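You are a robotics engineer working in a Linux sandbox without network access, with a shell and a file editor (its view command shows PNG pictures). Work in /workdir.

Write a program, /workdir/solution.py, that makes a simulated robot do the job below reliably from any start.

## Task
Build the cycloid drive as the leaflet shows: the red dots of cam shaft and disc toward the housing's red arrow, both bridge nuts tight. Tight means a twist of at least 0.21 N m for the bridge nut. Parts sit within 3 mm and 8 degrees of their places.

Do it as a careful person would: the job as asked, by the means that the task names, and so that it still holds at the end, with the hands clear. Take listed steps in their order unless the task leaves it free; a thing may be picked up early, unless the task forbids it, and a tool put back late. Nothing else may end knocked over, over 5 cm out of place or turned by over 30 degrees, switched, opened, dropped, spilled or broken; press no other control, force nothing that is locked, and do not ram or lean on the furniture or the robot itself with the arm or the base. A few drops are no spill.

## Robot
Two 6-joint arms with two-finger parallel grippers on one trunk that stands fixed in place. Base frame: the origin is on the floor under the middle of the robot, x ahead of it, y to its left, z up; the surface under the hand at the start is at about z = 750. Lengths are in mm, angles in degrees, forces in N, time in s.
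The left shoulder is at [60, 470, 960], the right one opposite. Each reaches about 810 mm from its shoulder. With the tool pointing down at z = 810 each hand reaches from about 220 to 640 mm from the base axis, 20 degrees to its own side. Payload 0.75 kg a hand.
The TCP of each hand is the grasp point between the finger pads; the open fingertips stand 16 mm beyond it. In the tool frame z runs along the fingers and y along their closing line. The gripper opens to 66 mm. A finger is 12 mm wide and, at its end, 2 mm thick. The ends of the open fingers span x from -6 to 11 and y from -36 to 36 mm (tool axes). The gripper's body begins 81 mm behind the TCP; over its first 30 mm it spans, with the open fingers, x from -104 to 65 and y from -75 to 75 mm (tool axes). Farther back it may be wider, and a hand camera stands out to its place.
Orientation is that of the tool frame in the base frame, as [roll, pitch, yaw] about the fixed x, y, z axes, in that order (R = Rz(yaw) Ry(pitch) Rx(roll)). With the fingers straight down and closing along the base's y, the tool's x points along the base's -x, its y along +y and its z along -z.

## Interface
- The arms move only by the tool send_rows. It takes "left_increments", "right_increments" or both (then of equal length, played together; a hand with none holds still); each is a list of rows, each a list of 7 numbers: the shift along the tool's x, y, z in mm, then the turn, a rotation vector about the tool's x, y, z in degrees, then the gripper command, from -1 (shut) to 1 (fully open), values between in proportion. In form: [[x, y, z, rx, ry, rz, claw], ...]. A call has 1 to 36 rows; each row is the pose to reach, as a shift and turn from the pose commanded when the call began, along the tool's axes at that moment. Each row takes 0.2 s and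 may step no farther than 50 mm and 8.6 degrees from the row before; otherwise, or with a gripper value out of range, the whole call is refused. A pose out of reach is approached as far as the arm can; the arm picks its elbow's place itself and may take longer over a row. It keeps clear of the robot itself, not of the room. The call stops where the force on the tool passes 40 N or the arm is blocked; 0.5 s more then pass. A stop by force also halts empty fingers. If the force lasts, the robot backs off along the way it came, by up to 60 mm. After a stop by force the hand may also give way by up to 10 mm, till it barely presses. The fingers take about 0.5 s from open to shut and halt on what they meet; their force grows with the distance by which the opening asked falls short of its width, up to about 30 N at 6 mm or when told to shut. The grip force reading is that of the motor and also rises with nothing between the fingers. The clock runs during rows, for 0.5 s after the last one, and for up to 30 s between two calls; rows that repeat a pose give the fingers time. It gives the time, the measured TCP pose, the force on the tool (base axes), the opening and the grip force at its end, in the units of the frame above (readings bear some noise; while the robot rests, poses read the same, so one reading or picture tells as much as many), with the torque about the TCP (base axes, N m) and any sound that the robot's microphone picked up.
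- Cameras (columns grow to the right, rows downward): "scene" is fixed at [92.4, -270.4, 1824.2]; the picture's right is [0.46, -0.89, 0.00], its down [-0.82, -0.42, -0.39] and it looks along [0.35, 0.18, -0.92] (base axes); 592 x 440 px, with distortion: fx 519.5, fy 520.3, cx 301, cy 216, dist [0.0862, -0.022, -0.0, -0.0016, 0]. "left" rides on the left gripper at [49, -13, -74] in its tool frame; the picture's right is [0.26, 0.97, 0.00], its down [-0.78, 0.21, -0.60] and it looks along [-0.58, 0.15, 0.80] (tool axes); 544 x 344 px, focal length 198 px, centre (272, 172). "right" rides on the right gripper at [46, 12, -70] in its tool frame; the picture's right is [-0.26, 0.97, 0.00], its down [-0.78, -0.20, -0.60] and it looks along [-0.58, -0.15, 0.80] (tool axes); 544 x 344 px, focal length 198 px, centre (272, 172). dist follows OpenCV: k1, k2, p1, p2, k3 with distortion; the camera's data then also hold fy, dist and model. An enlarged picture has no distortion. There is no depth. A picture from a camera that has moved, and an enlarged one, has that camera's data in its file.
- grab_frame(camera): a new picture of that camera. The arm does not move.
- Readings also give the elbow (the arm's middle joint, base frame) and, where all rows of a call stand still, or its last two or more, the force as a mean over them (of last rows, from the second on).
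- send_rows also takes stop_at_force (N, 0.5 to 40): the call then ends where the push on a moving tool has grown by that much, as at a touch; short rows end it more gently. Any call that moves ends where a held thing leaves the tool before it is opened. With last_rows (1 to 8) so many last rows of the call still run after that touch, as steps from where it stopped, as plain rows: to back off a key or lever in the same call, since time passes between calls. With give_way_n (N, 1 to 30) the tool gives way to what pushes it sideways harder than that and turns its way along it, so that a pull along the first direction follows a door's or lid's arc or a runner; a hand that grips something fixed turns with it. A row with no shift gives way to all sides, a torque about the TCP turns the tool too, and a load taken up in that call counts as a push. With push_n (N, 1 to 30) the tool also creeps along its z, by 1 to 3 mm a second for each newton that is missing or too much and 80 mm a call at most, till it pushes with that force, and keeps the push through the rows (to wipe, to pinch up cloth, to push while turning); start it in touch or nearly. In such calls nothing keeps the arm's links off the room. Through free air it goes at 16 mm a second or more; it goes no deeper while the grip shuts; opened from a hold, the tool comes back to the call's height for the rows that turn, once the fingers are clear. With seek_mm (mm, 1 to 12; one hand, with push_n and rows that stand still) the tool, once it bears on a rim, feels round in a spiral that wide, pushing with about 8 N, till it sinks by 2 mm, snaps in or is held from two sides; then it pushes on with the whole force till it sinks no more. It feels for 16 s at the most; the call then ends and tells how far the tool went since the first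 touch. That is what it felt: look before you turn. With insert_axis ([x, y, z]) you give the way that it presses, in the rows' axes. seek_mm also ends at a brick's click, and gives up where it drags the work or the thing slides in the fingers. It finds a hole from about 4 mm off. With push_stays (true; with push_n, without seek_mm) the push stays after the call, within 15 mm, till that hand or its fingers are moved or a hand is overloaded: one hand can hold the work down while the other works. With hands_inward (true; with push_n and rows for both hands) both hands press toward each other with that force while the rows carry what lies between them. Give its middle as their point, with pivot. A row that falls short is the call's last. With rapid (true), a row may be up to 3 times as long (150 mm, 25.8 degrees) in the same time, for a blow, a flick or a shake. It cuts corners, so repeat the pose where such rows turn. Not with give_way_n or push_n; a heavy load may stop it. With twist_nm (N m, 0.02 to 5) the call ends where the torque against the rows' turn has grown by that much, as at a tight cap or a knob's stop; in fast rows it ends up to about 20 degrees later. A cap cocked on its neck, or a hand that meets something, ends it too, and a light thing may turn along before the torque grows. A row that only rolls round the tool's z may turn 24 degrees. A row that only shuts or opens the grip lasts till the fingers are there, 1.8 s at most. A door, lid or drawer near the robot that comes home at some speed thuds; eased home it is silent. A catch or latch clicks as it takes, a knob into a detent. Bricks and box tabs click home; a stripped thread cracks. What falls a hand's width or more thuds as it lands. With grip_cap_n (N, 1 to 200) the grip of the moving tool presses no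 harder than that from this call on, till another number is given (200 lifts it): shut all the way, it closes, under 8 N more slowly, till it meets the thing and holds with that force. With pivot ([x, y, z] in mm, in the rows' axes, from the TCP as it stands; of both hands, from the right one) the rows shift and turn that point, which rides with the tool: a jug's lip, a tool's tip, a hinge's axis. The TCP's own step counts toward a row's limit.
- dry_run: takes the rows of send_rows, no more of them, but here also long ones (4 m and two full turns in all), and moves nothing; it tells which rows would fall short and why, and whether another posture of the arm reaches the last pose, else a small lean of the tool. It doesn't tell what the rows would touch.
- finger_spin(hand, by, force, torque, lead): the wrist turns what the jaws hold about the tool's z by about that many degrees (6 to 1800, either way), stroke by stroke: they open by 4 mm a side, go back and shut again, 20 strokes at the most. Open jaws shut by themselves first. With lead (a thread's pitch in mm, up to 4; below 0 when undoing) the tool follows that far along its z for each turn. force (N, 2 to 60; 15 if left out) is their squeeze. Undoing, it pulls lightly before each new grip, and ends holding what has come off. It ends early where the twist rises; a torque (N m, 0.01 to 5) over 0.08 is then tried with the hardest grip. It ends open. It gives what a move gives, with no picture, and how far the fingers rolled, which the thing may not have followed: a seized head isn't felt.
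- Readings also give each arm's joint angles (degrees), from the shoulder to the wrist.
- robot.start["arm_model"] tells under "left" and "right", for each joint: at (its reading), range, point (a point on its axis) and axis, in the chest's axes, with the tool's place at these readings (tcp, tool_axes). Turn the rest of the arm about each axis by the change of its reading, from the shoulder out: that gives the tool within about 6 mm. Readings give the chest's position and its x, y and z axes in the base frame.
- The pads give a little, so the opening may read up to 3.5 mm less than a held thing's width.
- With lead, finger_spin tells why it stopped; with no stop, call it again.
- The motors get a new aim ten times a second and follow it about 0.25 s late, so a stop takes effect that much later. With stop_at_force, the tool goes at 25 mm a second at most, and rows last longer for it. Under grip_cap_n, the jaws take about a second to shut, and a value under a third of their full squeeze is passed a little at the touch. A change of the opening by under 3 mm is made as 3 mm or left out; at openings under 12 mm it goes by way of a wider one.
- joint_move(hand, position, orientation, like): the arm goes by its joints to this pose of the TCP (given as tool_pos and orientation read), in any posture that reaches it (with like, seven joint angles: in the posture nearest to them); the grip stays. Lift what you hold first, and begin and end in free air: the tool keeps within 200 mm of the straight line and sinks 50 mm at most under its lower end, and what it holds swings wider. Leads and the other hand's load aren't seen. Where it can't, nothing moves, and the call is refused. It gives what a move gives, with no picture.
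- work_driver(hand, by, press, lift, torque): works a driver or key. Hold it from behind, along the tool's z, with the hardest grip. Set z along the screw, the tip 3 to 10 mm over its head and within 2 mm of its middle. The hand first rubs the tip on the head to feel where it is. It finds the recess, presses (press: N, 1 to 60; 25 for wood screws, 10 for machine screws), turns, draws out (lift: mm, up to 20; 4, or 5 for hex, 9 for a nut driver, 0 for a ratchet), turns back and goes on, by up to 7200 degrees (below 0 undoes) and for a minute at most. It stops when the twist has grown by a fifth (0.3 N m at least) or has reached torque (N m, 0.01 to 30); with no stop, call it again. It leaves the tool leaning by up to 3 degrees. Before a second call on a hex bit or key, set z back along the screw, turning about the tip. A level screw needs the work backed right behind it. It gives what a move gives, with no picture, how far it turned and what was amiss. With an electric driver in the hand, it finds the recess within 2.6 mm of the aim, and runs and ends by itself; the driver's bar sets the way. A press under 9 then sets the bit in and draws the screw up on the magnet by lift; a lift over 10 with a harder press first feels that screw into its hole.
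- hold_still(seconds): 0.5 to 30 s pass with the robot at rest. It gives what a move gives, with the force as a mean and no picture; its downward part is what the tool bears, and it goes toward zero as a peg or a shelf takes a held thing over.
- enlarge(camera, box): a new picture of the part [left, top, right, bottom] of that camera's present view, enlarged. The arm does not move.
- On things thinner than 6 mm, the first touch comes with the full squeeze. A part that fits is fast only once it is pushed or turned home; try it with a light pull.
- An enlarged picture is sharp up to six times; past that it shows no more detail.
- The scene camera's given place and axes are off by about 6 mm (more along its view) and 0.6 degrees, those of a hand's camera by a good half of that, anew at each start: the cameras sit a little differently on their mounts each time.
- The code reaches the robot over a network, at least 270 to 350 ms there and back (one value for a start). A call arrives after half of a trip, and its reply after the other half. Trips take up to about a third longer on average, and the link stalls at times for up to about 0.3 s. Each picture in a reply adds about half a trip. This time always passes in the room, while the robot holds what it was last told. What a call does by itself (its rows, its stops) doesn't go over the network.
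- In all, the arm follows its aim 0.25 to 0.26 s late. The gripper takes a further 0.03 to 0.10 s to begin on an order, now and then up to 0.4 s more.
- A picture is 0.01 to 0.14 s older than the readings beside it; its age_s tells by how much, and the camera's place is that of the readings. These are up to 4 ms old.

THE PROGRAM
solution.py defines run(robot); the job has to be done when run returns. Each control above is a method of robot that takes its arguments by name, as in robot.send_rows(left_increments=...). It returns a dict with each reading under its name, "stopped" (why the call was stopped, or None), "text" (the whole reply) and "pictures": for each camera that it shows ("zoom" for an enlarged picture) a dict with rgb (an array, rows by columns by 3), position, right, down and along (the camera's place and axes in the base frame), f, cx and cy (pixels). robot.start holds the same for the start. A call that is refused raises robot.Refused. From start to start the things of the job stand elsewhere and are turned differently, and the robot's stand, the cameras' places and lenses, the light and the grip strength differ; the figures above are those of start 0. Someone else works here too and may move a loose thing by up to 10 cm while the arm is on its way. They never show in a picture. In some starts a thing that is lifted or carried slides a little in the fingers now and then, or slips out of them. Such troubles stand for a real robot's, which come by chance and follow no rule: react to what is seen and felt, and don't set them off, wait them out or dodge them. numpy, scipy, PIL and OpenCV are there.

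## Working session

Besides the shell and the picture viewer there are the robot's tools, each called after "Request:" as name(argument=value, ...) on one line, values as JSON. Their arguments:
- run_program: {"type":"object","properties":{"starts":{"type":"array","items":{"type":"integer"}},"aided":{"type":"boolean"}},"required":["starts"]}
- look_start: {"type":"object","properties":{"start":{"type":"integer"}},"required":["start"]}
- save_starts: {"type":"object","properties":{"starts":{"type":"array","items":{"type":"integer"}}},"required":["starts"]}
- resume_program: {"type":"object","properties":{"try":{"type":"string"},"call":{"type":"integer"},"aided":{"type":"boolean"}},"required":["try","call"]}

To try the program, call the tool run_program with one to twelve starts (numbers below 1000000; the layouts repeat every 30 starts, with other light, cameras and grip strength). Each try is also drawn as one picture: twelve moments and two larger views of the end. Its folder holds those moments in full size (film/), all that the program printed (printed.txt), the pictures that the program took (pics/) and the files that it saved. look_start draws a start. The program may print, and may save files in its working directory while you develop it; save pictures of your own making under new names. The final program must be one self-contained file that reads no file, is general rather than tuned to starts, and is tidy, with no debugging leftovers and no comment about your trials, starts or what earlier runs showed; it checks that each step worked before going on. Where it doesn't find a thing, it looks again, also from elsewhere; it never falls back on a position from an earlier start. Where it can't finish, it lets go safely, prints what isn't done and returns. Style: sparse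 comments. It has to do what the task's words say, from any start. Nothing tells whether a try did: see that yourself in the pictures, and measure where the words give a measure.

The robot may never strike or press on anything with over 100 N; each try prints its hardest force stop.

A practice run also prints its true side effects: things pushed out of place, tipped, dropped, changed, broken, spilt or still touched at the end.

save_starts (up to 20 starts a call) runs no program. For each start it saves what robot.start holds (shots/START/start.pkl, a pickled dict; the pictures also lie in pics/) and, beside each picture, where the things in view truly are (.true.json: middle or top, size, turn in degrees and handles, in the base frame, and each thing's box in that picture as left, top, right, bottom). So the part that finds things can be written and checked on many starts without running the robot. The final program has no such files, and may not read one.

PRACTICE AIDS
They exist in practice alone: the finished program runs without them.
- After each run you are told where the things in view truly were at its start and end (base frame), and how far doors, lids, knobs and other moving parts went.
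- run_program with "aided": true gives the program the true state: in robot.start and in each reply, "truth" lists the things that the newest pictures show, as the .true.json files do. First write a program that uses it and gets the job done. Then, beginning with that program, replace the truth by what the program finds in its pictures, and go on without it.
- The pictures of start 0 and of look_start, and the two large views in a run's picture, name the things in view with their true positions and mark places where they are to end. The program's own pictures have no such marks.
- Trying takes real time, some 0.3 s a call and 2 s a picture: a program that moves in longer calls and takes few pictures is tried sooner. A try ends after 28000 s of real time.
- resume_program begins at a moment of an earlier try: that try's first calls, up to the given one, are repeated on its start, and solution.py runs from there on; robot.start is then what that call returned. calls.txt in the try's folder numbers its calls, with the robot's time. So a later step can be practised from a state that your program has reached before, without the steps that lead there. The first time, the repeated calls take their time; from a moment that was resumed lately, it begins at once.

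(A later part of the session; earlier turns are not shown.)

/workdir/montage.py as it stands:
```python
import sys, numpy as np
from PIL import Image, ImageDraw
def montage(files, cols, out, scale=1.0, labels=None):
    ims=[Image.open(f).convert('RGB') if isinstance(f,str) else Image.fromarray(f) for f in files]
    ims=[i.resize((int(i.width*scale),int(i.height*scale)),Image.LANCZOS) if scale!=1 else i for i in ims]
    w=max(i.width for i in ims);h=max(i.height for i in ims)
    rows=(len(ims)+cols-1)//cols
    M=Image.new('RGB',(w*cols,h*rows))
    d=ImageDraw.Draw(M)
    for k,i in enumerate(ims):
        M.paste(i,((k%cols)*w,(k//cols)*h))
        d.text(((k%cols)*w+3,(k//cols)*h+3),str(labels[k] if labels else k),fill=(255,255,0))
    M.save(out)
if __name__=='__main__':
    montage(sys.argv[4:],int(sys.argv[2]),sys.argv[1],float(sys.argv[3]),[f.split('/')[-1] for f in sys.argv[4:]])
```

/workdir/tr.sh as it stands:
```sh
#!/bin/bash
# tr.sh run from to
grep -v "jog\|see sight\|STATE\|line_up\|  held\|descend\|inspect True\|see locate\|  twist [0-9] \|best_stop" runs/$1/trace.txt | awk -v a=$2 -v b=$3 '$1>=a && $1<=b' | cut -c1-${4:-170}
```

Request:
run_program(starts=[68,69,71,78,80,82,83,84,85,86,89,61])

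```text
start 68: the program ran to its end; ended at 2446 s after 1287 calls; force stops 0; side effects: none; picture: runs/042_start68/film.png
truly, at the start (base frame, mm): drive housing middle [462.0, -126.0, 786.0], turned 28.0 degrees; ring pin middle [386.0, 90.0, 771.0], turned -135.0 degrees; ring pin middle [585.0, 191.0, 771.0], turned 119.0 degrees; ring pin middle [421.0, 103.0, 771.0], turned -86.0 degrees; ring pin middle [387.0, 146.0, 771.0], turned 177.0 degrees; ring pin middle [459.0, 271.0, 763.0], turned -57.0 degrees; ring pin middle [515.0, 111.0, 771.0], turned 83.0 degrees; ring pin middle [438.0, 189.0, 771.0], turned 129.0 degrees; ring pin middle [535.0, 190.0, 771.0], turned -44.0 degrees; ring pin middle [494.0, 150.0, 771.0], turned 16.0 degrees; cam shaft middle [601.0, 60.0, 786.0], turned 93.0 degrees; bronze bush middle [493.0, 13.0, 765.0], turned 143.0 degrees; lobed disc middle [468.0, -363.0, 768.0], turned 100.0 degrees; output flange middle [488.0, -507.0, 779.0], turned -6.0 degrees; bridge plate middle [559.0, -415.0, 770.0], turned -84.0 degrees; bridge nut middle [562.0, 241.0, 765.0], turned -146.0 degrees
truly, at the end (base frame, mm): drive housing middle [462.0, -126.0, 786.0], turned 28.0 degrees; ring pin middle [453.0, -171.0, 781.0], turned -149.0 degrees; ring pin middle [455.0, -82.0, 781.0], turned 85.0 degrees; ring pin middle [504.0, -143.0, 781.0], turned -100.0 degrees; ring pin middle [417.0, -125.0, 781.0], turned 145.0 degrees; ring pin middle [483.0, -166.0, 781.0], turned -104.0 degrees; ring pin middle [485.0, -88.0, 781.0], turned -55.0 degrees; ring pin middle [426.0, -154.0, 781.0], turned 64.0 degrees; ring pin middle [428.0, -97.0, 781.0], turned -74.0 degrees; ring pin middle [504.0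, -112.0, 781.0], turned -30.0 degrees; cam shaft middle [463.0, -129.0, 796.0], turned 26.0 degrees; lobed disc middle [462.0, -129.0, 786.0], turned 28.0 degrees; output flange middle [462.0, -127.0, 799.0], turned 29.0 degrees; bridge plate middle [463.0, -127.0, 807.0], turned -152.0 degrees; bridge nut middle [402.0, -159.0, 820.0], turned -85.0 degrees; bridge nut middle [522.0, -94.0, 820.0], turned -133.0 degrees
The drive is built and both nuts are tight.

start 69: the program ran to its end; ended at 2752 s after 1368 calls; force stops 0; side effects: none; picture: runs/042_start69/film.png
truly, at the start (base frame, mm): drive housing middle [479.0, -132.0, 786.0], turned 87.0 degrees; ring pin middle [446.0, 148.0, 771.0], turned 154.0 degrees; ring pin middle [407.0, 264.0, 771.0], turned 31.0 degrees; ring pin middle [497.0, 186.0, 771.0], turned -21.0 degrees; ring pin middle [534.0, 173.0, 771.0], turned 9.0 degrees; ring pin middle [525.0, 144.0, 771.0], turned -127.0 degrees; ring pin middle [566.0, 216.0, 771.0], turned 110.0 degrees; ring pin middle [478.0, 142.0, 771.0], turned 82.0 degrees; ring pin middle [601.0, 262.0, 771.0], turned 150.0 degrees; ring pin middle [389.0, 217.0, 771.0], turned 89.0 degrees; cam shaft middle [488.0, 81.0, 786.0], turned -158.0 degrees; bronze bush middle [608.0, 58.0, 764.0], turned -9.0 degrees; lobed disc middle [385.0, -322.0, 768.0], turned -160.0 degrees; output flange middle [442.0, -468.0, 779.0], turned -82.0 degrees; bridge plate middle [562.0, -435.0, 770.0], turned -97.0 degrees; bridge nut middle [591.0, 306.0, 765.0], turned 59.0 degrees
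truly, at the end (base frame, mm): drive housing middle [478.0, -133.0, 786.0], turned 86.0 degrees; ring pin middle [434.0, -146.0, 781.0], turned 135.0 degrees; ring pin middle [452.0, -171.0, 781.0], turned -18.0 degrees; ring pin middle [510.0, -164.0, 781.0], turned -69.0 degrees; ring pin middle [458.0, -92.0, 781.0], turned -14.0 degrees; ring pin middle [489.0, -89.0, 781.0], turned -102.0 degrees; ring pin middle [523.0, -136.0, 781.0], turned 61.0 degrees; ring pin middle [482.0, -178.0, 781.0], turned 63.0 degrees; ring pin middle [514.0, -107.0, 781.0], turned 86.0 degrees; ring pin middle [437.0, -115.0, 781.0], turned -108.0 degrees; cam shaft middle [480.0, -133.0, 796.0], turned 84.0 degrees; lobed disc middle [480.0, -133.0, 786.0], turned 86.0 degrees; output flange middle [477.0, -133.0, 799.0], turned -4.0 degrees; bridge plate middle [477.0, -134.0, 807.0], turned 86.0 degrees; bridge nut middle [483.0, -65.0, 820.0], turned -103.0 degrees; bridge nut middle [473.0, -201.0, 820.0], turned 149.0 degrees
The drive is built and both nuts are tight.

start 71: the program ran to its end; ended at 1809 s after 930 calls; force stops 0; side effects: none; picture: runs/042_start71/film.png
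truly, at the start (base frame, mm): drive housing middle [339.0, -74.0, 786.0], turned -91.0 degrees; ring pin middle [329.0, 185.0, 771.0], turned 107.0 degrees; ring pin middle [367.0, 153.0, 771.0], turned 162.0 degrees; ring pin middle [324.0, 283.0, 771.0], turned -152.0 degrees; ring pin middle [212.0, 236.0, 756.0], turned -91.0 degrees; ring pin middle [320.0, 140.0, 771.0], turned -76.0 degrees; ring pin middle [414.0, 144.0, 771.0], turned 114.0 degrees; ring pin middle [268.0, 221.0, 771.0], turned -147.0 degrees; ring pin middle [319.0, 323.0, 763.0], turned 128.0 degrees; ring pin middle [247.0, 145.0, 771.0], turned -52.0 degrees; cam shaft middle [247.0, 88.0, 786.0], turned 155.0 degrees; bronze bush middle [461.0, 124.0, 768.0], turned -5.0 degrees; lobed disc middle [333.0, -297.0, 768.0], turned 137.0 degrees; output flange middle [314.0, -454.0, 779.0], turned -131.0 degrees; bridge plate middle [431.0, -419.0, 770.0], turned -93.0 degrees; bridge nut middle [428.0, 306.0, 765.0], turned -106.0 degrees
truly, at the end (base frame, mm): drive housing middle [336.0, -74.0, 786.0], turned -90.0 degrees; ring pin middle [378.0, -58.0, 781.0], turned 150.0 degrees; ring pin middle [291.0, -74.0, 781.0], turned 179.0 degrees; ring pin middle [359.0, -112.0, 781.0], turned 75.0 degrees; ring pin middle [301.0, -103.0, 781.0], turned 84.0 degrees; ring pin middle [302.0, -45.0, 781.0], turned 98.0 degrees; cam shaft middle [333.0, -73.0, 796.0], turned -88.0 degrees; bronze bush middle [333.0, -73.0, 786.0], turned -21.0 degrees; lobed disc middle [333.0, -74.0, 786.0], turned -90.0 degrees; output flange middle [336.0, -74.0, 799.0], turned -90.0 degrees; bridge plate middle [336.0, -74.0, 807.0], turned -90.0 degrees; bridge nut middle [336.0, -142.0, 820.0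], turned -59.0 degrees; bridge nut middle [336.0, -6.0, 820.0], turned -105.0 degrees; kitting board middle [361.0, -416.0, 757.0], turned -93.0 degrees; table scale tare button middle [444.0, 570.0, 769.0], slid to -0.0 (shut 0.0, open 2.0); grey plug middle [228.0, -720.0, 765.0], turned -90.0 degrees
truly, parts that move: table scale tare button slides from 0 (shut) to 2 (open) mm: -0 at the start, -0 to -0 on the way, -0 at the end
The drive is built and both nuts are tight.

start 78: the program ran to its end; ended at 2008 s after 1050 calls; force stops 0; side effects: none; picture: runs/042_start78/film.png
truly, at the start (base frame, mm): drive housing middle [408.0, -87.0, 786.0], turned 15.0 degrees; ring pin middle [320.0, 309.0, 771.0], turned -179.0 degrees; ring pin middle [483.0, 165.0, 771.0], turned 117.0 degrees; ring pin middle [431.0, 254.0, 771.0], turned 119.0 degrees; ring pin middle [408.0, 168.0, 771.0], turned -140.0 degrees; ring pin middle [442.0, 323.0, 763.0], turned -66.0 degrees; ring pin middle [310.0, 240.0, 771.0], turned 149.0 degrees; ring pin middle [353.0, 305.0, 771.0], turned -106.0 degrees; ring pin middle [429.0, 289.0, 771.0], turned 43.0 degrees; ring pin middle [273.0, 236.0, 763.0], turned 127.0 degrees; cam shaft middle [324.0, 73.0, 786.0], turned -149.0 degrees; bronze bush middle [387.0, 124.0, 768.0], turned -74.0 degrees; lobed disc middle [300.0, -320.0, 768.0], turned 103.0 degrees; output flange middle [371.0, -453.0, 779.0], turned 35.0 degrees; bridge plate middle [457.0, -362.0, 770.0], turned -85.0 degrees; bridge nut middle [481.0, 294.0, 765.0], turned 82.0 degrees
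truly, at the end (base frame, mm): drive housing middle [407.0, -91.0, 786.0], turned 16.0 degrees; ring pin middle [381.0, -55.0, 781.0], turned 151.0 degrees; ring pin middle [452.0, -86.0, 781.0], turned 100.0 degrees; ring pin middle [438.0, -58.0, 781.0], turned 92.0 degrees; ring pin middle [367.0, -111.0, 781.0], turned 160.0 degrees; ring pin middle [420.0, -134.0, 781.0], turned -124.0 degrees; ring pin middle [444.0, -116.0, 781.0], turned -80.0 degrees; ring pin middle [410.0, -46.0, 781.0], turned -150.0 degrees; ring pin middle [389.0, -132.0, 781.0], turned -2.0 degrees; ring pin middle [364.0, -80.0, 781.0], turned 97.0 degrees; bronze bush middle [408.0, -94.0, 786.0], turned -103.0 degrees; lobed disc middle [408.0, -94.0, 786.0], turned 16.0 degrees; output flange middle [407.0, -91.0, 799.0], turned 106.0 degrees; bridge plate middle [407.0, -91.0, 807.0], turned -164.0 degrees; bridge nut middle [342.0, -110.0, 820.0], turned -164.0 degrees; bridge nut middle [473.0, -72.0, 820.0], turned 9.0 degrees
The drive is built and both nuts are tight.

start 80: the program ran to its end; ended at 888 s after 417 calls; force stops 0; side effects: cd shaft is still touched; picture: runs/042_start80/film.png
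truly, at the start (base frame, mm): drive housing middle [318.0, -152.0, 786.0], turned 60.0 degrees; ring pin middle [343.0, 252.0, 771.0], turned 174.0 degrees; ring pin middle [400.0, 146.0, 771.0], turned 161.0 degrees; ring pin middle [376.0, 269.0, 763.0], turned -53.0 degrees; ring pin middle [441.0, 271.0, 763.0], turned -84.0 degrees; ring pin middle [204.0, 227.0, 756.0], turned 101.0 degrees; ring pin middle [359.0, 90.0, 771.0], turned 11.0 degrees; ring pin middle [244.0, 160.0, 771.0], turned -15.0 degrees; ring pin middle [333.0, 103.0, 771.0], turned -4.0 degrees; ring pin middle [287.0, 136.0, 771.0], turned 111.0 degrees; cam shaft middle [195.0, 39.0, 759.0], turned 116.0 degrees; bronze bush middle [459.0, 28.0, 768.0], turned 65.0 degrees; lobed disc middle [307.0, -379.0, 768.0], turned -12.0 degrees; output flange middle [325.0, -497.0, 779.0], turned -67.0 degrees; bridge plate middle [430.0, -421.0, 770.0], turned -82.0 degrees; bridge nut middle [288.0, 269.0, 759.0], turned 3.0 degrees
truly, at the end (base frame, mm): drive housing middle [318.0, -152.0, 786.0], turned 60.0 degrees; ring pin middle [274.0, -144.0, 781.0], turned -53.0 degrees; ring pin middle [289.0, -118.0, 781.0], turned 131.0 degrees; ring pin middle [279.0, -175.0, 781.0], turned 51.0 degrees; ring pin middle [318.0, -106.0, 781.0], turned -129.0 degrees; ring pin middle [347.0, -118.0, 781.0], turned 36.0 degrees; ring pin middle [302.0, -194.0, 781.0], turned 160.0 degrees; ring pin middle [357.0, -175.0, 781.0], turned -61.0 degrees; ring pin middle [333.0, -194.0, 781.0], turned -20.0 degrees; ring pin middle [362.0, -144.0, 781.0], turned 95.0 degrees; cam shaft middle [321.0, -476.0, 964.0], turned 61.0 degrees; bronze bush middle [459.0, 28.0, 768.0], turned 65.0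 degrees; lobed disc middle [307.0, -379.0, 768.0], turned -12.0 degrees; output flange middle [325.0, -497.0, 779.0], turned -67.0 degrees; bridge plate middle [430.0, -421.0, 770.0], turned -82.0 degrees; bridge nut middle [288.0, 269.0, 759.0], turned 3.0 degrees
Not done: the cam shaft, the bush, the disc, the flange, the bridge, the nuts; the cam shaft can't be put down anywhere.

start 82: the program ran to its end; ended at 1733 s after 897 calls; force stops 0; side effects: none; picture: runs/042_start82/film.png
truly, at the start (base frame, mm): drive housing middle [292.0, -39.0, 786.0], turned 146.0 degrees; ring pin middle [326.0, 324.0, 771.0], turned 177.0 degrees; ring pin middle [277.0, 212.0, 771.0], turned 106.0 degrees; ring pin middle [359.0, 344.0, 771.0], turned -74.0 degrees; ring pin middle [391.0, 192.0, 771.0], turned -176.0 degrees; ring pin middle [275.0, 338.0, 771.0], turned 23.0 degrees; ring pin middle [389.0, 387.0, 756.0], turned -171.0 degrees; ring pin middle [337.0, 207.0, 771.0], turned 67.0 degrees; ring pin middle [440.0, 346.0, 771.0], turned 124.0 degrees; ring pin middle [346.0, 283.0, 771.0], turned -67.0 degrees; cam shaft middle [450.0, 175.0, 786.0], turned -63.0 degrees; bronze bush middle [328.0, 166.0, 768.0], turned -119.0 degrees; lobed disc middle [301.0, -219.0, 766.0], turned -88.0 degrees; output flange middle [295.0, -416.0, 779.0], turned -125.0 degrees; bridge plate middle [431.0, -348.0, 770.0], turned -87.0 degrees; bridge nut middle [264.0, 296.0, 765.0], turned -106.0 degrees
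truly, at the end (base frame, mm): drive housing middle [292.0, -40.0, 786.0], turned 144.0 degrees; ring pin middle [289.0, 5.0, 781.0], turned 143.0 degrees; ring pin middle [248.0, -35.0, 781.0], turned -125.0 degrees; ring pin middle [280.0, -84.0, 781.0], turned 164.0 degrees; ring pin middle [311.0, -82.0, 781.0], turned 169.0 degrees; ring pin middle [319.0, -4.0, 781.0], turned 47.0 degrees; ring pin middle [255.0, -65.0, 781.0], turned 74.0 degrees; ring pin middle [336.0, -29.0, 781.0], turned -102.0 degrees; cam shaft middle [294.0, -38.0, 796.0], turned 145.0 degrees; lobed disc middle [295.0, -39.0, 786.0], turned 144.0 degrees; output flange middle [292.0, -41.0, 799.0], turned -36.0 degrees; bridge plate middle [292.0, -41.0, 807.0], turned -36.0 degrees; bridge nut middle [237.0, 0.0, 820.0], turned -14.0 degrees; bridge nut middle [347.0, -80.0, 820.0], turned -44.0 degrees; kitting board middle [361.0, -352.0, 757.0], turned -87.0 degrees; table scale tare button middle [444.0, 620.0, 769.0], slid to -0.0 (shut 0.0, open 2.0)
truly, parts that move: table scale tare button slides from 0 (shut) to 2 (open) mm: -0 at the start, -0 to -0 on the way, -0 at the end
The drive is built and both nuts are tight.

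start 83: the program ran to its end; ended at 1702 s after 883 calls; force stops 0; side effects: none; picture: runs/042_start83/film.png
truly, at the start (base frame, mm): drive housing middle [405.0, -15.0, 786.0], turned -128.0 degrees; ring pin middle [438.0, 335.0, 771.0], turned -137.0 degrees; ring pin middle [459.0, 276.0, 771.0], turned -146.0 degrees; ring pin middle [391.0, 425.0, 763.0], turned 91.0 degrees; ring pin middle [406.0, 362.0, 771.0], turned -81.0 degrees; ring pin middle [382.0, 266.0, 771.0], turned 109.0 degrees; ring pin middle [349.0, 409.0, 771.0], turned 141.0 degrees; ring pin middle [464.0, 242.0, 771.0], turned 93.0 degrees; ring pin middle [334.0, 352.0, 771.0], turned 154.0 degrees; ring pin middle [363.0, 237.0, 771.0], turned 108.0 degrees; cam shaft middle [317.0, 220.0, 778.0], turned 106.0 degrees; bronze bush middle [317.0, 313.0, 764.0], turned -100.0 degrees; lobed disc middle [337.0, -214.0, 768.0], turned 54.0 degrees; output flange middle [385.0, -335.0, 779.0], turned -86.0 degrees; bridge plate middle [510.0, -299.0, 770.0], turned -101.0 degrees; bridge nut middle [441.0, 420.0, 759.0], turned -10.0 degrees
truly, at the end (base frame, mm): drive housing middle [405.0, -15.0, 786.0], turned -127.0 degrees; ring pin middle [448.0, -28.0, 781.0], turned -158.0 degrees; ring pin middle [446.0, 3.0, 781.0], turned 170.0 degrees; ring pin middle [429.0, -52.0, 781.0], turned -142.0 degrees; ring pin middle [369.0, 12.0, 781.0], turned -105.0 degrees; ring pin middle [359.0, -17.0, 781.0], turned 73.0 degrees; ring pin middle [394.0, 29.0, 781.0], turned 95.0 degrees; ring pin middle [372.0, -46.0, 781.0], turned 56.0 degrees; ring pin middle [425.0, 25.0, 781.0], turned -165.0 degrees; ring pin middle [399.0, -60.0, 781.0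], turned 101.0 degrees; bronze bush middle [402.0, -13.0, 786.0], turned 25.0 degrees; lobed disc middle [402.0, -14.0, 786.0], turned -127.0 degrees; output flange middle [404.0, -15.0, 799.0], turned -37.0 degrees; bridge plate middle [405.0, -15.0, 807.0], turned -127.0 degrees; bridge nut middle [364.0, -69.0, 820.0], turned -23.0 degrees; bridge nut middle [445.0, 40.0, 820.0], turned 29.0 degrees
The drive is built and both nuts are tight.

start 84: the program ran to its end; ended at 2034 s after 1040 calls; force stops 0; side effects: none; picture: runs/042_start84/film.png
truly, at the start (base frame, mm): drive housing middle [346.0, -97.0, 786.0], turned -17.0 degrees; ring pin middle [336.0, 197.0, 771.0], turned -55.0 degrees; ring pin middle [241.0, 109.0, 771.0], turned -63.0 degrees; ring pin middle [405.0, 260.0, 771.0], turned 89.0 degrees; ring pin middle [331.0, 112.0, 771.0], turned -113.0 degrees; ring pin middle [246.0, 142.0, 771.0], turned 39.0 degrees; ring pin middle [336.0, 147.0, 771.0], turned 57.0 degrees; ring pin middle [374.0, 210.0, 771.0], turned -45.0 degrees; ring pin middle [442.0, 252.0, 771.0], turned 123.0 degrees; ring pin middle [236.0, 259.0, 771.0], turned -153.0 degrees; cam shaft middle [426.0, 72.0, 786.0], turned 167.0 degrees; bronze bush middle [477.0, 208.0, 765.0], turned -84.0 degrees; lobed disc middle [229.0, -336.0, 766.0], turned -83.0 degrees; output flange middle [340.0, -515.0, 779.0], turned -100.0 degrees; bridge plate middle [429.0, -439.0, 770.0], turned -87.0 degrees; bridge nut middle [292.0, 254.0, 765.0], turned 3.0 degrees
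truly, at the end (base frame, mm): drive housing middle [344.0, -99.0, 786.0], turned -18.0 degrees; ring pin middle [300.0, -93.0, 781.0], turned -42.0 degrees; ring pin middle [372.0, -63.0, 781.0], turned -51.0 degrees; ring pin middle [330.0, -142.0, 781.0], turned -83.0 degrees; ring pin middle [384.0, -120.0, 781.0], turned -131.0 degrees; ring pin middle [314.0, -66.0, 781.0], turned 21.0 degrees; ring pin middle [388.0, -90.0, 781.0], turned 41.0 degrees; ring pin middle [361.0, -140.0, 781.0], turned -91.0 degrees; ring pin middle [306.0, -123.0, 781.0], turned 86.0 degrees; ring pin middle [343.0, -54.0, 781.0], turned -169.0 degrees; cam shaft middle [343.0, -102.0, 796.0], turned -23.0 degrees; bronze bush middle [342.0, -102.0, 786.0], turned 12.0 degrees; lobed disc middle [342.0, -102.0, 786.0], turned -18.0 degrees; output flange middle [344.0, -99.0, 799.0], turned -18.0 degrees; bridge plate middle [344.0, -99.0, 807.0], turned -18.0 degrees; bridge nut middle [280.0, -78.0, 820.0], turned 10.0 degrees
The drive is built and both nuts are tight.

start 85: the program ran to its end; ended at 2226 s after 1176 calls; force stops 0; side effects: none; picture: runs/042_start85/film.png
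truly, at the start (base frame, mm): drive housing middle [387.0, 4.0, 786.0], turned -155.0 degrees; ring pin middle [289.0, 427.0, 756.0], turned 4.0 degrees; ring pin middle [502.0, 395.0, 771.0], turned 67.0 degrees; ring pin middle [326.0, 425.0, 763.0], turned -128.0 degrees; ring pin middle [258.0, 347.0, 756.0], turned 91.0 degrees; ring pin middle [483.0, 264.0, 771.0], turned 25.0 degrees; ring pin middle [346.0, 391.0, 771.0], turned -41.0 degrees; ring pin middle [287.0, 315.0, 771.0], turned -109.0 degrees; ring pin middle [472.0, 419.0, 763.0], turned 68.0 degrees; ring pin middle [281.0, 285.0, 771.0], turned 17.0 degrees; cam shaft middle [532.0, 269.0, 778.0], turned 3.0 degrees; bronze bush middle [399.0, 156.0, 764.0], turned 128.0 degrees; lobed disc middle [303.0, -184.0, 768.0], turned 59.0 degrees; output flange middle [381.0, -393.0, 779.0], turned 169.0 degrees; bridge plate middle [460.0, -293.0, 770.0], turned -85.0 degrees; bridge nut middle [337.0, 336.0, 765.0], turned -116.0 degrees
truly, at the end (base frame, mm): drive housing middle [387.0, 4.0, 786.0], turned -155.0 degrees; ring pin middle [419.0, -28.0, 781.0], turned 179.0 degrees; ring pin middle [432.0, 0.0, 781.0], turned 46.0 degrees; ring pin middle [368.0, 45.0, 781.0], turned -174.0 degrees; ring pin middle [391.0, -41.0, 781.0], turned 16.0 degrees; ring pin middle [361.0, -33.0, 781.0], turned 20.0 degrees; ring pin middle [424.0, 29.0, 781.0], turned -48.0 degrees; ring pin middle [398.0, 47.0, 781.0], turned -117.0 degrees; ring pin middle [343.0, -8.0, 781.0], turned -29.0 degrees; ring pin middle [346.0, 23.0, 781.0], turned -7.0 degrees; cam shaft middle [386.0, 7.0, 796.0], turned -153.0 degrees; bronze bush middle [386.0, 6.0, 786.0], turned 131.0 degrees; lobed disc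 middle [417.0, -157.0, 760.0], turned -104.0 degrees; output flange middle [381.0, -393.0, 779.0], turned 169.0 degrees; bridge plate middle [460.0, -293.0, 770.0], turned -85.0 degrees; bridge nut middle [337.0, 336.0, 765.0], turned -116.0 degrees
Not done: the disc, the flange, the bridge, the nuts; the lobed disc could not be fitted.

start 86: the program ran to its end; ended at 2446 s after 1230 calls; force stops 0; side effects: none; picture: runs/042_start86/film.png
truly, at the start (base frame, mm): drive housing middle [398.0, -10.0, 786.0], turned -1.0 degrees; ring pin middle [298.0, 288.0, 771.0], turned -135.0 degrees; ring pin middle [416.0, 367.0, 771.0], turned 167.0 degrees; ring pin middle [286.0, 250.0, 771.0], turned 164.0 degrees; ring pin middle [481.0, 303.0, 771.0], turned 48.0 degrees; ring pin middle [387.0, 341.0, 771.0], turned -40.0 degrees; ring pin middle [421.0, 423.0, 756.0], turned -2.0 degrees; ring pin middle [497.0, 426.0, 756.0], turned 179.0 degrees; ring pin middle [257.0, 368.0, 756.0], turned 90.0 degrees; ring pin middle [348.0, 256.0, 771.0], turned 173.0 degrees; bronze bush middle [399.0, 219.0, 768.0], turned 164.0 degrees; lobed disc middle [359.0, -157.0, 766.0], turned 121.0 degrees; output flange middle [346.0, -366.0, 779.0], turned -140.0 degrees; bridge plate middle [489.0, -283.0, 770.0], turned -86.0 degrees; bridge nut middle [389.0, 271.0, 765.0], turned 36.0 degrees; bridge nut middle [499.0, 248.0, 765.0], turned 30.0 degrees
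truly, at the end (base frame, mm): drive housing middle [397.0, -11.0, 786.0], turned -2.0 degrees; ring pin middle [359.0, 13.0, 781.0], turned -153.0 degrees; ring pin middle [436.0, 10.0, 781.0], turned 135.0 degrees; ring pin middle [383.0, 32.0, 781.0], turned 148.0 degrees; ring pin middle [366.0, -44.0, 781.0], turned 14.0 degrees; ring pin middle [414.0, 31.0, 781.0], turned -61.0 degrees; ring pin middle [424.0, -47.0, 781.0], turned 76.0 degrees; ring pin middle [441.0, -20.0, 781.0], turned 142.0 degrees; ring pin middle [353.0, -17.0, 781.0], turned -162.0 degrees; bronze bush middle [396.0, -14.0, 786.0], turned 147.0 degrees; lobed disc middle [396.0, -14.0, 786.0], turned -2.0 degrees; output flange middle [396.0, -11.0, 799.0], turned -93.0 degrees; bridge plate middle [396.0, -11.0, 807.0], turned -2.0 degrees; bridge nut middle [329.0, -8.0, 820.0], turned 132.0 degrees; bridge nut middle [465.0, -13.0, 820.0], turned -30.0 degrees; grey plug middle [278.0, -620.0, 765.0], turned -90.0 degrees
The drive is built and both nuts are tight.

start 89: the program ran to its end; ended at 1951 s after 1017 calls; force stops 0; side effects: none; picture: runs/042_start89/film.png
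truly, at the start (base frame, mm): drive housing middle [375.0, -87.0, 786.0], turned -18.0 degrees; ring pin middle [422.0, 371.0, 763.0], turned 14.0 degrees; ring pin middle [285.0, 374.0, 763.0], turned 14.0 degrees; ring pin middle [454.0, 255.0, 771.0], turned 115.0 degrees; ring pin middle [463.0, 379.0, 756.0], turned 4.0 degrees; ring pin middle [494.0, 373.0, 763.0], turned -73.0 degrees; ring pin middle [416.0, 246.0, 771.0], turned 173.0 degrees; ring pin middle [349.0, 359.0, 771.0], turned 134.0 degrees; ring pin middle [488.0, 197.0, 771.0], turned 149.0 degrees; ring pin middle [387.0, 373.0, 756.0], turned 0.0 degrees; cam shaft middle [511.0, 108.0, 778.0], turned 92.0 degrees; bronze bush middle [528.0, 253.0, 765.0], turned -97.0 degrees; lobed disc middle [349.0, -256.0, 768.0], turned 50.0 degrees; output flange middle [336.0, -414.0, 779.0], turned -3.0 degrees; bridge plate middle [471.0, -342.0, 770.0], turned -98.0 degrees; bridge nut middle [483.0, 300.0, 765.0], turned -90.0 degrees
truly, at the end (base frame, mm): drive housing middle [374.0, -87.0, 786.0], turned -20.0 degrees; ring pin middle [375.0, -42.0, 781.0], turned -36.0 degrees; ring pin middle [403.0, -52.0, 781.0], turned 79.0 degrees; ring pin middle [390.0, -129.0, 781.0], turned -58.0 degrees; ring pin middle [330.0, -79.0, 781.0], turned -92.0 degrees; ring pin middle [335.0, -109.0, 781.0], turned 138.0 degrees; ring pin middle [358.0, -129.0, 781.0], turned -82.0 degrees; ring pin middle [419.0, -79.0, 781.0], turned 114.0 degrees; ring pin middle [413.0, -109.0, 781.0], turned -123.0 degrees; cam shaft middle [373.0, -90.0, 796.0], turned -25.0 degrees; bronze bush middle [372.0, -90.0, 786.0], turned 89.0 degrees; lobed disc middle [373.0, -90.0, 786.0], turned -21.0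 degrees; output flange middle [374.0, -87.0, 799.0], turned 69.0 degrees; bridge plate middle [373.0, -87.0, 807.0], turned 160.0 degrees; bridge nut middle [311.0, -63.0, 820.0], turned -97.0 degrees; bridge nut middle [438.0, -110.0, 820.0], turned 47.0 degrees
The drive is built and both nuts are tight.

start 61: the program ran to its end; ended at 2351 s after 1206 calls; force stops 0; side effects: none; picture: runs/042_start61/film.png
truly, at the start (base frame, mm): drive housing middle [319.0, -23.0, 786.0], turned 32.0 degrees; ring pin middle [305.0, 189.0, 771.0], turned 20.0 degrees; ring pin middle [376.0, 291.0, 771.0], turned -170.0 degrees; ring pin middle [335.0, 377.0, 756.0], turned -5.0 degrees; ring pin middle [295.0, 374.0, 763.0], turned 26.0 degrees; ring pin middle [412.0, 278.0, 771.0], turned 144.0 degrees; ring pin middle [413.0, 322.0, 771.0], turned -168.0 degrees; ring pin middle [296.0, 312.0, 771.0], turned -64.0 degrees; ring pin middle [464.0, 367.0, 763.0], turned -117.0 degrees; ring pin middle [366.0, 208.0, 771.0], turned 176.0 degrees; cam shaft middle [468.0, 79.0, 759.0], turned -175.0 degrees; bronze bush middle [491.0, 169.0, 768.0], turned -78.0 degrees; lobed disc middle [338.0, -241.0, 767.0], turned -135.0 degrees; output flange middle [357.0, -431.0, 779.0], turned -82.0 degrees; bridge plate middle [478.0, -385.0, 770.0], turned -97.0 degrees; bridge nut middle [472.0, 299.0, 765.0], turned -113.0 degrees
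truly, at the end (base frame, mm): drive housing middle [317.0, -21.0, 786.0], turned 32.0 degrees; ring pin middle [311.0, -66.0, 781.0], turned 4.0 degrees; ring pin middle [308.0, 23.0, 781.0], turned 162.0 degrees; ring pin middle [341.0, -59.0, 781.0], turned 4.0 degrees; ring pin middle [284.0, -51.0, 781.0], turned -150.0 degrees; ring pin middle [338.0, 19.0, 781.0], turned 115.0 degrees; ring pin middle [272.0, -22.0, 781.0], turned 144.0 degrees; ring pin middle [282.0, 7.0, 781.0], turned -92.0 degrees; ring pin middle [360.0, -35.0, 781.0], turned -160.0 degrees; ring pin middle [359.0, -4.0, 781.0], turned 116.0 degrees; bronze bush middle [319.0, -24.0, 786.0], turned -105.0 degrees; lobed disc middle [319.0, -24.0, 786.0], turned 31.0 degrees; output flange middle [317.0, -21.0, 799.0], turned -58.0 degrees; bridge plate middle [317.0, -21.0, 807.0], turned -148.0 degrees; bridge nut middle [375.0, 15.0, 820.0], turned -6.0 degrees; bridge nut middle [260.0, -57.0, 820.0], turned 17.0 degrees
The drive is built and both nuts are tight.
```

```bash
cd /workdir; grep -n "install DONE" runs/042_start80/trace.txt; ./tr.sh 042_start80 790 1400 200; echo; grep -n "install DONE" runs/042_start85/trace.txt
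```

```text
263:   811 #390   install DONE ring pin cpu 82
   793 #379   grip right ring pin [ 431. -111.  763.] lean 0 tilt 0 [-0.65  0.08  0.3   0.21  0.16  0.03] F[-6. -5.  2.] op10.5
   804 #385   enter True 8 [-0.22  0.13  4.47  0.8  -0.14]
   806 #386   press True [0.46 0.03 0.07 0.09 0.23] F[ 3.  3. 12.] op10.5
   806 #387   level True 0.3
   806 #387   seat True [ 0.33  0.33 -0.04  0.38  0.17]
   806 #387   insert True F[ 3.  3. 12.] op10.5
   811 #390   locate (array([0.19, 0.28, 0.52]), 0.2) ring pin yaw 165.2 
   811 #390   confirm True
   811 #390   install DONE ring pin cpu 82
   833 #397   study cam shaft k57 n2 sc 0.69 [190.4   35.31 753.93] lean 89.9 d [-0.11  0.11 -2.22  3.19  1.63  0.11]
   833 #397   any_grip 26.6 right width 18 at [ 3.  0. 18.] hand tilt 25
   845 #401   see grip cam shaft k59 sc 0.61 sh 0.77 d [-1.13  1.52 -3.2   0.48 -2.18  0.09]
   868 #414   grip right cam shaft [190.  35. 756.] lean 90 tilt 110 [-0.14 -0.81 -1.76 -0.2  -0.28  0.18] F[-4. -8.  6.] op16.6
   877 #416   inspect False [15.97 -2.44 35.4 ] [ 0.62 -0.02  0.78]
   877 #416   set_down [ 360.   -467.85  764.  ] 90 0
   877 #416   install raised Unfinished("the cam shaft can't be put down anywhere")

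326:   842 #417   install DONE ring pin cpu 89
358:   898 #445   install DONE cam shaft cpu 93
397:   954 #475   install DONE bush cpu 95
```

```bash
cd /workdir; awk '$1>=828' runs/042_start80/trace.txt | cut -c1-220; python3 montage.py v/m.png 3 0.9 runs/042_start80/k057* runs/042_start80/k058* runs/042_start80/k059* runs/042_start80/k060* runs/042_start80/k061* 2>&1 | tail -1; ./tr.sh 042_start85 950 1300 200
```

```text
   833 #397   study cam shaft k57 n2 sc 0.69 [190.4   35.31 753.93] lean 89.9 d [-0.11  0.11 -2.22  3.19  1.63  0.11]
   833 #397   any_grip 26.6 right width 18 at [ 3.  0. 18.] hand tilt 25
   845 #401   see grip cam shaft k59 sc 0.61 sh 0.77 d [-1.13  1.52 -3.2   0.48 -2.18  0.09]
   851 #404   descend [-0.49 -0.93 -2.94] F[-0. -4.  7.] op33.8
   858 #408   descend [-0.28 -0.32 -2.71] F[-3. -7.  6.] op33.6
   865 #412   descend [ 0.33 -2.05 -2.99] F[-0. -0.  3.] op33.6
   868 #414   grip right cam shaft [190.  35. 756.] lean 90 tilt 110 [-0.14 -0.81 -1.76 -0.2  -0.28  0.18] F[-4. -8.  6.] op16.6
   868 #414   best_stop right 19.3 spot [ 360. -468.  764.] 90
   868 #414   best_stop right 19.3 spot [ 360. -468.  764.] 90
   877 #416   held cam shaft k60 sc 0.69 sh 0.97 d [  4.68  -0.26  -8.43   2.55 -31.28   0.3 ]
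   877 #416   inspect False [15.97 -2.44 35.4 ] [ 0.62 -0.02  0.78]
   877 #416   set_down [ 360.   -467.85  764.  ] 90 0
   877 #416   best_stop right inf seat [ 310. -156.  768.] 0
   877 #416   best_stop right inf spot [220. -20. 750.] 0
   877 #416   best_stop right inf spot [220. -20. 750.] 0
   877 #416   best_stop right inf spot [220. -20. 750.] 0
   877 #416   install raised Unfinished("the cam shaft can't be put down anywhere")
   877 #416   best_stop right inf spot [220. -20. 750.] 0
   877 #416   best_stop right inf spot [220. -20. 750.] 0
   877 #416   best_stop right inf spot [220. -20. 750.] 0
   877 #416   best_stop right inf spot [220. -20. 750.] 0
   877 #416   best_stop right inf spot [220. -20. 750.] 0
   877 #416   best_stop right inf spot [220. -20. 750.] 0
   877 #416   best_stop right inf spot [220. -20. 750.] 0
   877 #416   best_stop right inf spot [220. -20. 750.] 0
   877 #416   best_stop right inf spot [220. -20. 750.] 0
FileNotFoundError: [Errno 2] No such file or directory: 'runs/042_start80/k061*'
   954 #475   locate (array([-0.24, -0.22, -0.45]), 1.6) bush yaw -104.9 None
   954 #475   confirm True
   954 #475   install DONE bush cpu 95
   954 #477   locate (array([-0.42,  0.2 , -1.71]), 1.0) cam shaft yaw 1.9 None
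   970 #482   study lobed disc k90 n2 sc 0.92 [ 298.5  -186.01  767.48] lean 11.4 d [ 0.29  0.62 -0.45  0.16 -0.09  0.02]
   970 #482   any_grip 1.8 right width 38.8 at [ 0.  0. 14.] hand tilt 11
   978 #485   see grip lobed disc k92 sc 0.90 sh 0.96 d [ 0.41  0.75  0.29 -0.05  0.05 -0.03]
   985 #489   grip right lobed disc [ 298. -186.  768.] lean 11 tilt 0 [-0.86 -0.04 -0.48  0.28 -0.07 -0.11] F[-2. -4.  4.] op36.9
   991 #490 STOPPED send_rows stopped in row 23 (right hand): the held thing left the tool; the commanded pose is now the measured one
   991 #490 ASTRAY right 30 from [ 56.  40.  95. -12.  51.  11.] aim [  58.   62.   35.   -3.   78. -139.] is [ 57.  54.  49.  -5.  76. -99.] rep [ 57.4  42.4   0.   60.3  -5.   76.3 -99.3] ["right jo
   995 #492   insert raised Stopped('stopped in row 23 (right hand): the held thing left the tool; the commanded pose is now the measured one')
  1036 #515   sweep 11 views
  1036 #515   collect cpu 100 ['lobed disc'] [(412, -163, 768, 0, 0.63)]
  1036 #515   collect cpu 100 ['lobed disc'] [(412, -163, 768, 0, 0.63)]
  1036 #515   search_near lobed disc [367.77 -45.4  886.58]
  1051 #520   study lobed disc k93 n2 sc 0.62 [ 412.74 -162.36  771.89] lean 0.3 d [   0.27    0.71    3.89    0.14   -0.38 -180.  ]
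  1051 #520   any_grip 1.2 right width 38.8 at [-0.  0. 14.] hand tilt 7
  1058 #523   see grip lobed disc k95 sc 0.62 sh 0.97 d [ 0.46 -0.05  4.15 -0.52 -0.09 -0.01]
  1069 #529   grip right lobed disc [ 413. -162.  768.] lean 0 tilt 7 None F[ 1.  0. -6.] op55.2
  1101 #551   sweep 11 views
  1101 #551   collect cpu 104 ['lobed disc'] [(413, -162, 768, 0, 0.63)]
  1101 #551   collect cpu 104 ['lobed disc'] [(413, -162, 768, 0, 0.63)]
  1101 #551   search_near lobed disc [ 412.74 -162.36  768.  ]
  1109 #555   study lobed disc k96 n2 sc 0.62 [ 412.72 -162.47  771.79] lean 0.2 d [-0.02 -0.19  3.79 -0.24  0.09 90.03]
  1109 #555   any_grip 1.3 right width 38.8 at [ 0.  0. 14.] hand tilt 0
  1116 #558   see grip lobed disc k98 sc 0.60 sh 0.95 d [ 0.83  0.46  4.3  -0.32 -0.22  0.  ]
  1128 #564   grip right lobed disc [ 413. -162.  768.] lean 0 tilt 0 None F[ 1.  0. -5.] op55.2
  1164 #588   sweep 12 views
  1164 #588   collect cpu 108 ['lobed disc'] [(413, -162, 768, 0, 0.62)]
  1164 #588   collect cpu 108 ['lobed disc'] [(413, -162, 768, 0, 0.62)]
  1164 #588   search_near lobed disc [ 412.72 -162.47  768.  ]
  1174 #592   study lobed disc k99 n2 sc 0.62 [ 412.79 -162.43  771.74] lean 0.2 d [ 0.15 -0.23  3.74 -0.25  0.07 90.  ]
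  1174 #592   any_grip 1.5 right width 38.8 at [ 0.  0. 14.] hand tilt 0
  1182 #595   see grip lobed disc k101 sc 0.60 sh 0.97 d [ 0.8   0.08  4.24 -0.54 -0.3  -0.05]
  1195 #602   grip right lobed disc [ 413. -162.  768.] lean 0 tilt 0 None F[ 1.  1. -5.] op54.9
  1232 #624   sweep 11 views
  1232 #624   collect cpu 111 ['lobed disc'] [(414, -163, 768, 0, 0.64)]
  1232 #624   collect cpu 111 ['lobed disc'] [(414, -163, 768, 0, 0.64)]
  1232 #624   search_near lobed disc [ 412.79 -162.43  768.  ]
  1240 #628   study lobed disc k102 n2 sc 0.62 [ 412.73 -162.52  771.86] lean 0.3 d [-1.15  0.66  3.86 -0.27  0.12 90.02]
  1240 #628   any_grip 1.5 right width 38.8 at [-0.  0. 14.] hand tilt 7
  1246 #631   see grip lobed disc k104 sc 0.62 sh 0.96 d [ 0.45  0.17  4.32 -0.36 -0.17 -0.01]
  1257 #637   grip right lobed disc [ 413. -163.  768.] lean 0 tilt 7 None F[ 1.  0. -6.] op55.2
  1289 #659   sweep 11 views
  1297 #663   study lobed disc k105 n2 sc 0.62 [ 412.74 -162.54  771.88] lean 0.2 d [   0.25   -0.18    3.88    0.19   -0.32 -179.95]
  1297 #663   collect cpu 115 ['lobed disc'] [(413, -163, 768, 0, 0.62)]
  1297 #663   collect cpu 115 ['lobed disc'] [(413, -163, 768, 0, 0.62)]
  1297 #663   search_near lobed disc [ 412.73 -162.52  768.  ]
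```

View /workdir/v/m.png

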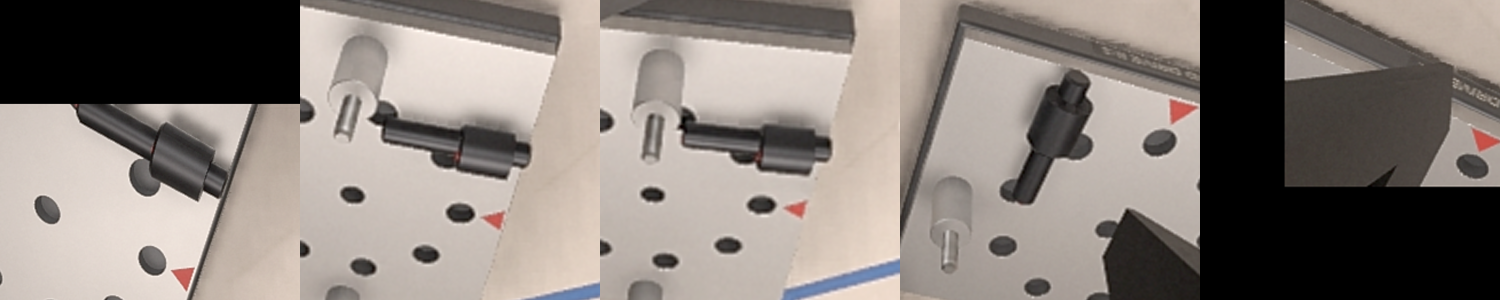

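```bash
cd /workdir; python3 montage.py v/m.png 3 0.9 runs/042_start80/k057* runs/042_start80/k059* runs/042_start80/k060* runs/042_start85/k093* runs/042_start85/k094* runs/042_start85/k092*
```

```text
(no output)
```

View /workdir/v/m.png

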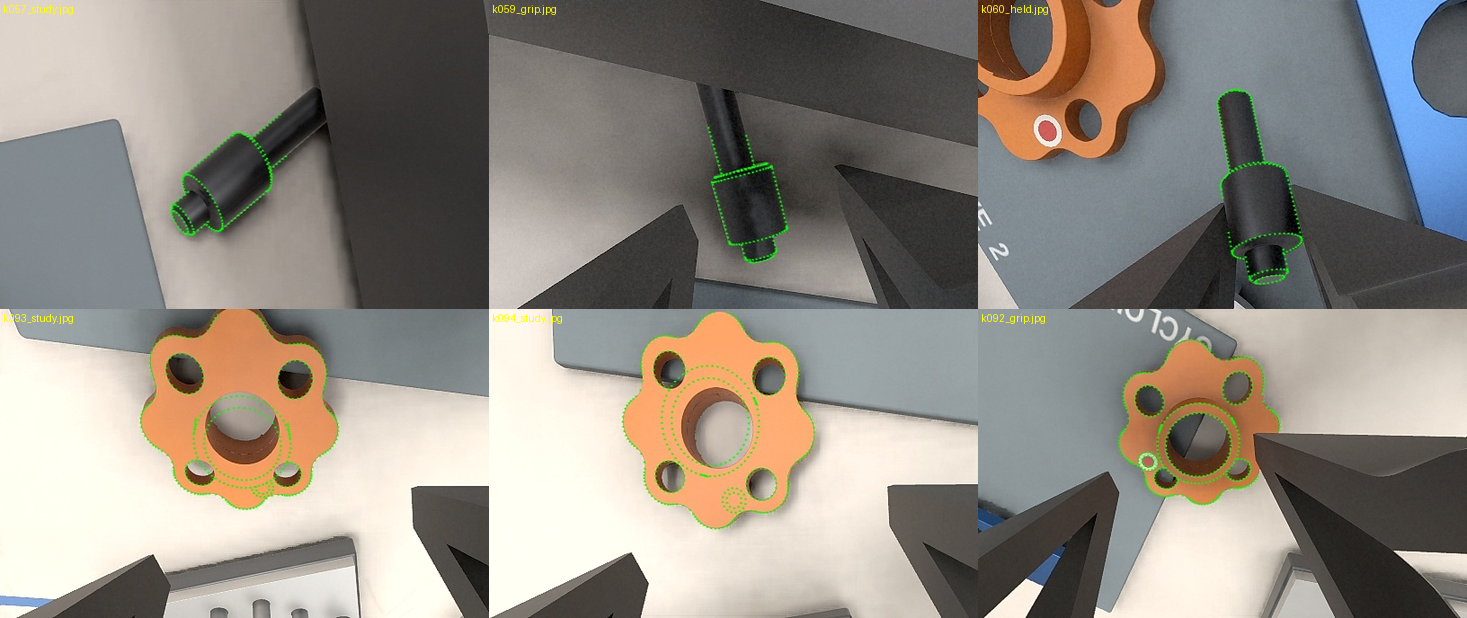

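```bash
cd /workdir; for r in runs/042_start*; do echo "== $r"; grep -v "jog" $r/trace.txt | grep "STOPPED\|raised\|inspect False\|inspect None\|confirm False\|follow_housing\|search \|take_off\|insert False\|BARRED\|screw_down False\|grip .* None\|mesh" | grep -v "install raised" | cut -c1-130 | head -14; done
```

```text
== runs/042_start61
   408 #205   inspect False [ 1.47  1.15 21.51] [-0.18  0.02 -0.98]
   413 #207   inspect False [ 0.84  1.36 21.3 ] [-0.08  0.05 -1.  ]
   413 #207   insert False F[-2.  2.  1.] op10.6
   446 #229   confirm False
   464 #240   confirm False
   633 #326   inspect None [ 1.88  0.23 15.46] [-0.1   0.   -0.99]
   671 #347   inspect False [-0.04  0.71 19.1 ] [-0.16  0.02 -0.99]
   675 #349   inspect False [-1.44  1.17 20.37] [-0.09  0.02 -1.  ]
   675 #349   insert False F[ 2. -5.  3.] op10.5
   696 #360   inspect False [-2.47  1.66 21.32] [-0.17  0.02 -0.98]
  1172 #601 STOPPED send_rows stopped in row 7 (right hand): the held thing left the tool; the commanded pose is now the measured 
  1175 #603   insert raised Stopped('stopped in row 7 (right hand): the held thing left the tool; the commanded pose is now the me
  1400 #724   insert False F[-1. -2. 14.] op45.4
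  1517 #785   insert False F[-4. -6. 12.] op45.4
== runs/042_start68
   673 #354   inspect None [ 4.25  0.42 14.59] [-0.12 -0.01 -0.99]
   770 #403   inspect False [ 2.49  0.47 15.5 ] [-0.27  0.01 -0.96]
   933 #488   inspect False [ 0.31 -0.69 20.93] [-0.27 -0.02 -0.96]
   955 #499   inspect None [-0.1  -0.86 21.46] [-0.26 -0.03 -0.97]
   970 #511   confirm False
   983 #522   confirm False
== runs/042_start69
   467 #227   inspect False [ 2.81  0.66 17.66] [ 0.52 -0.02 -0.86]
  1155 #583   search ring pin
  1355 #665   grip left bush [610.  58. 764.] lean 20 tilt 45 None F[-0.  0.  2.] op45.6
  1796 #896   insert False F[ 2.  0. 13.] op45.4
  2097 #1027   inspect False [ 1.16  0.23 15.42] [ 0.1   0.01 -0.99]
  2097 #1027   insert False F[4. 4. 2.] op30.0
== runs/042_start71
   600 #321   inspect False [ 1.93 -0.01 14.67] [ 0.41 -0.   -0.91]
== runs/042_start78
   498 #268   inspect False [ 1.9   0.46 17.85] [ 0.53 -0.04 -0.85]
== runs/042_start80
   877 #416   inspect False [15.97 -2.44 35.4 ] [ 0.62 -0.02  0.78]
== runs/042_start82
  1115 #574   BARRED [210.34  87.63 772.3 ]
== runs/042_start83
   321 #163   inspect None [ 2.96 -0.11 16.85] [-0.11  0.01 -0.99]
== runs/042_start84
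   437 #209   BARRED [247.48 142.57 788.59]
   521 #253   BARRED [242.61 109.26 788.64]
   521 #254   BARRED [242.74 109.24 788.64]
   551 #271   inspect None [ 4.29  0.15 14.96] [-0.24  0.   -0.97]
  1017 #510   BARRED [214.58 -46.5  774.3 ]
  1282 #652   insert False F[-3. -3. 12.] op45.4
== runs/042_start85
   706 #357   BARRED [294.43 408.75 765.68]
   706 #358   BARRED [293.96 417.19 768.5 ]
   774 #386   inspect False [ 5.21 -0.17 14.7 ] [ 0.65 -0.   -0.76]
   991 #490 STOPPED send_rows stopped in row 23 (right hand): the held thing left the tool; the commanded pose is now the measured
   995 #492   insert raised Stopped('stopped in row 23 (right hand): the held thing left the tool; the commanded pose is now the m
  1069 #529   grip right lobed disc [ 413. -162.  768.] lean 0 tilt 7 None F[ 1.  0. -6.] op55.2
  1128 #564   grip right lobed disc [ 413. -162.  768.] lean 0 tilt 0 None F[ 1.  0. -5.] op55.2
  1195 #602   grip right lobed disc [ 413. -162.  768.] lean 0 tilt 0 None F[ 1.  1. -5.] op54.9
  1257 #637   grip right lobed disc [ 413. -163.  768.] lean 0 tilt 7 None F[ 1.  0. -6.] op55.2
  1326 #676   grip right lobed disc [ 413. -162.  768.] lean 0 tilt 0 None F[ 3.  3. -3.] op55.2
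  1399 #717   grip right lobed disc [ 413. -162.  768.] lean 0 tilt 0 None F[ 1.  1. -5.] op55.2
  1461 #752   grip right lobed disc [ 413. -162.  768.] lean 0 tilt 0 None F[ 2.  2. -4.] op54.9
  1518 #783   grip right lobed disc [ 413. -163.  768.] lean 0 tilt 0 None F[-0.  1. -5.] op54.9
  1583 #819   grip right lobed disc [ 413. -162.  768.] lean 0 tilt 0 None F[ 0.  1. -6.] op54.9
== runs/042_start86
  1263 #627   insert False F[ 4.  7. 12.] op45.5
  1440 #707 STOPPED send_rows stopped in row 15 (right hand): the held thing left the tool; the commanded pose is now the measured
  1444 #709   insert raised Stopped('stopped in row 15 (right hand): the held thing left the tool; the commanded pose is now the m
  1680 #842   search bridge nut
== runs/042_start89
   613 #325   see follow_housing housing k40 sc 0.76 sh 0.76 d [-0.83 -0.27  0.65  0.15  0.02 -0.15]
   613 #325   see follow_housing housing k41 sc 0.76 sh 0.76 d [-0.87 -0.27  0.68  0.15  0.02  3.81]
   613 #325   see follow_housing housing k42 sc 0.75 sh 0.79 d [ 2.11  2.67  0.65  0.1   0.05 -4.14]
   613 #325   see follow_housing housing k43 sc 0.26 sh 0.80 d [0. 0. 0. 0. 0. 0.]
   613 #325   see follow_housing housing k44 sc 0.26 sh 0.67 d [0. 0. 0. 0. 0. 0.]
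   613 #325   see follow_housing housing k45 sc 0.29 sh 0.74 d [0. 0. 0. 0. 0. 0.]
   613 #325   follow_housing [373.27 -88.94 750.  ] -108.2411664866613
   613 #325   insert False F[ 4. -7. -2.] op10.7
   630 #330   see follow_housing housing k48 sc 0.75 sh 0.69 d [ 0.13 -0.27  0.46  0.14  0.01  0.06]
   630 #330   see follow_housing housing k49 sc 0.75 sh 0.76 d [ 0.17 -0.29  0.49  0.1  -0.    3.98]
   630 #330   see follow_housing housing k50 sc 0.76 sh 0.79 d [ 0.16  2.7   0.5   0.14  0.02 -3.93]
   630 #330   see follow_housing housing k51 sc 0.29 sh 0.72 d [0. 0. 0. 0. 0. 0.]
   630 #330   see follow_housing housing k52 sc 0.25 sh 0.67 d [0. 0. 0. 0. 0. 0.]
   630 #330   see follow_housing housing k53 sc 0.27 sh 0.77 d [0. 0. 0. 0. 0. 0.]
```

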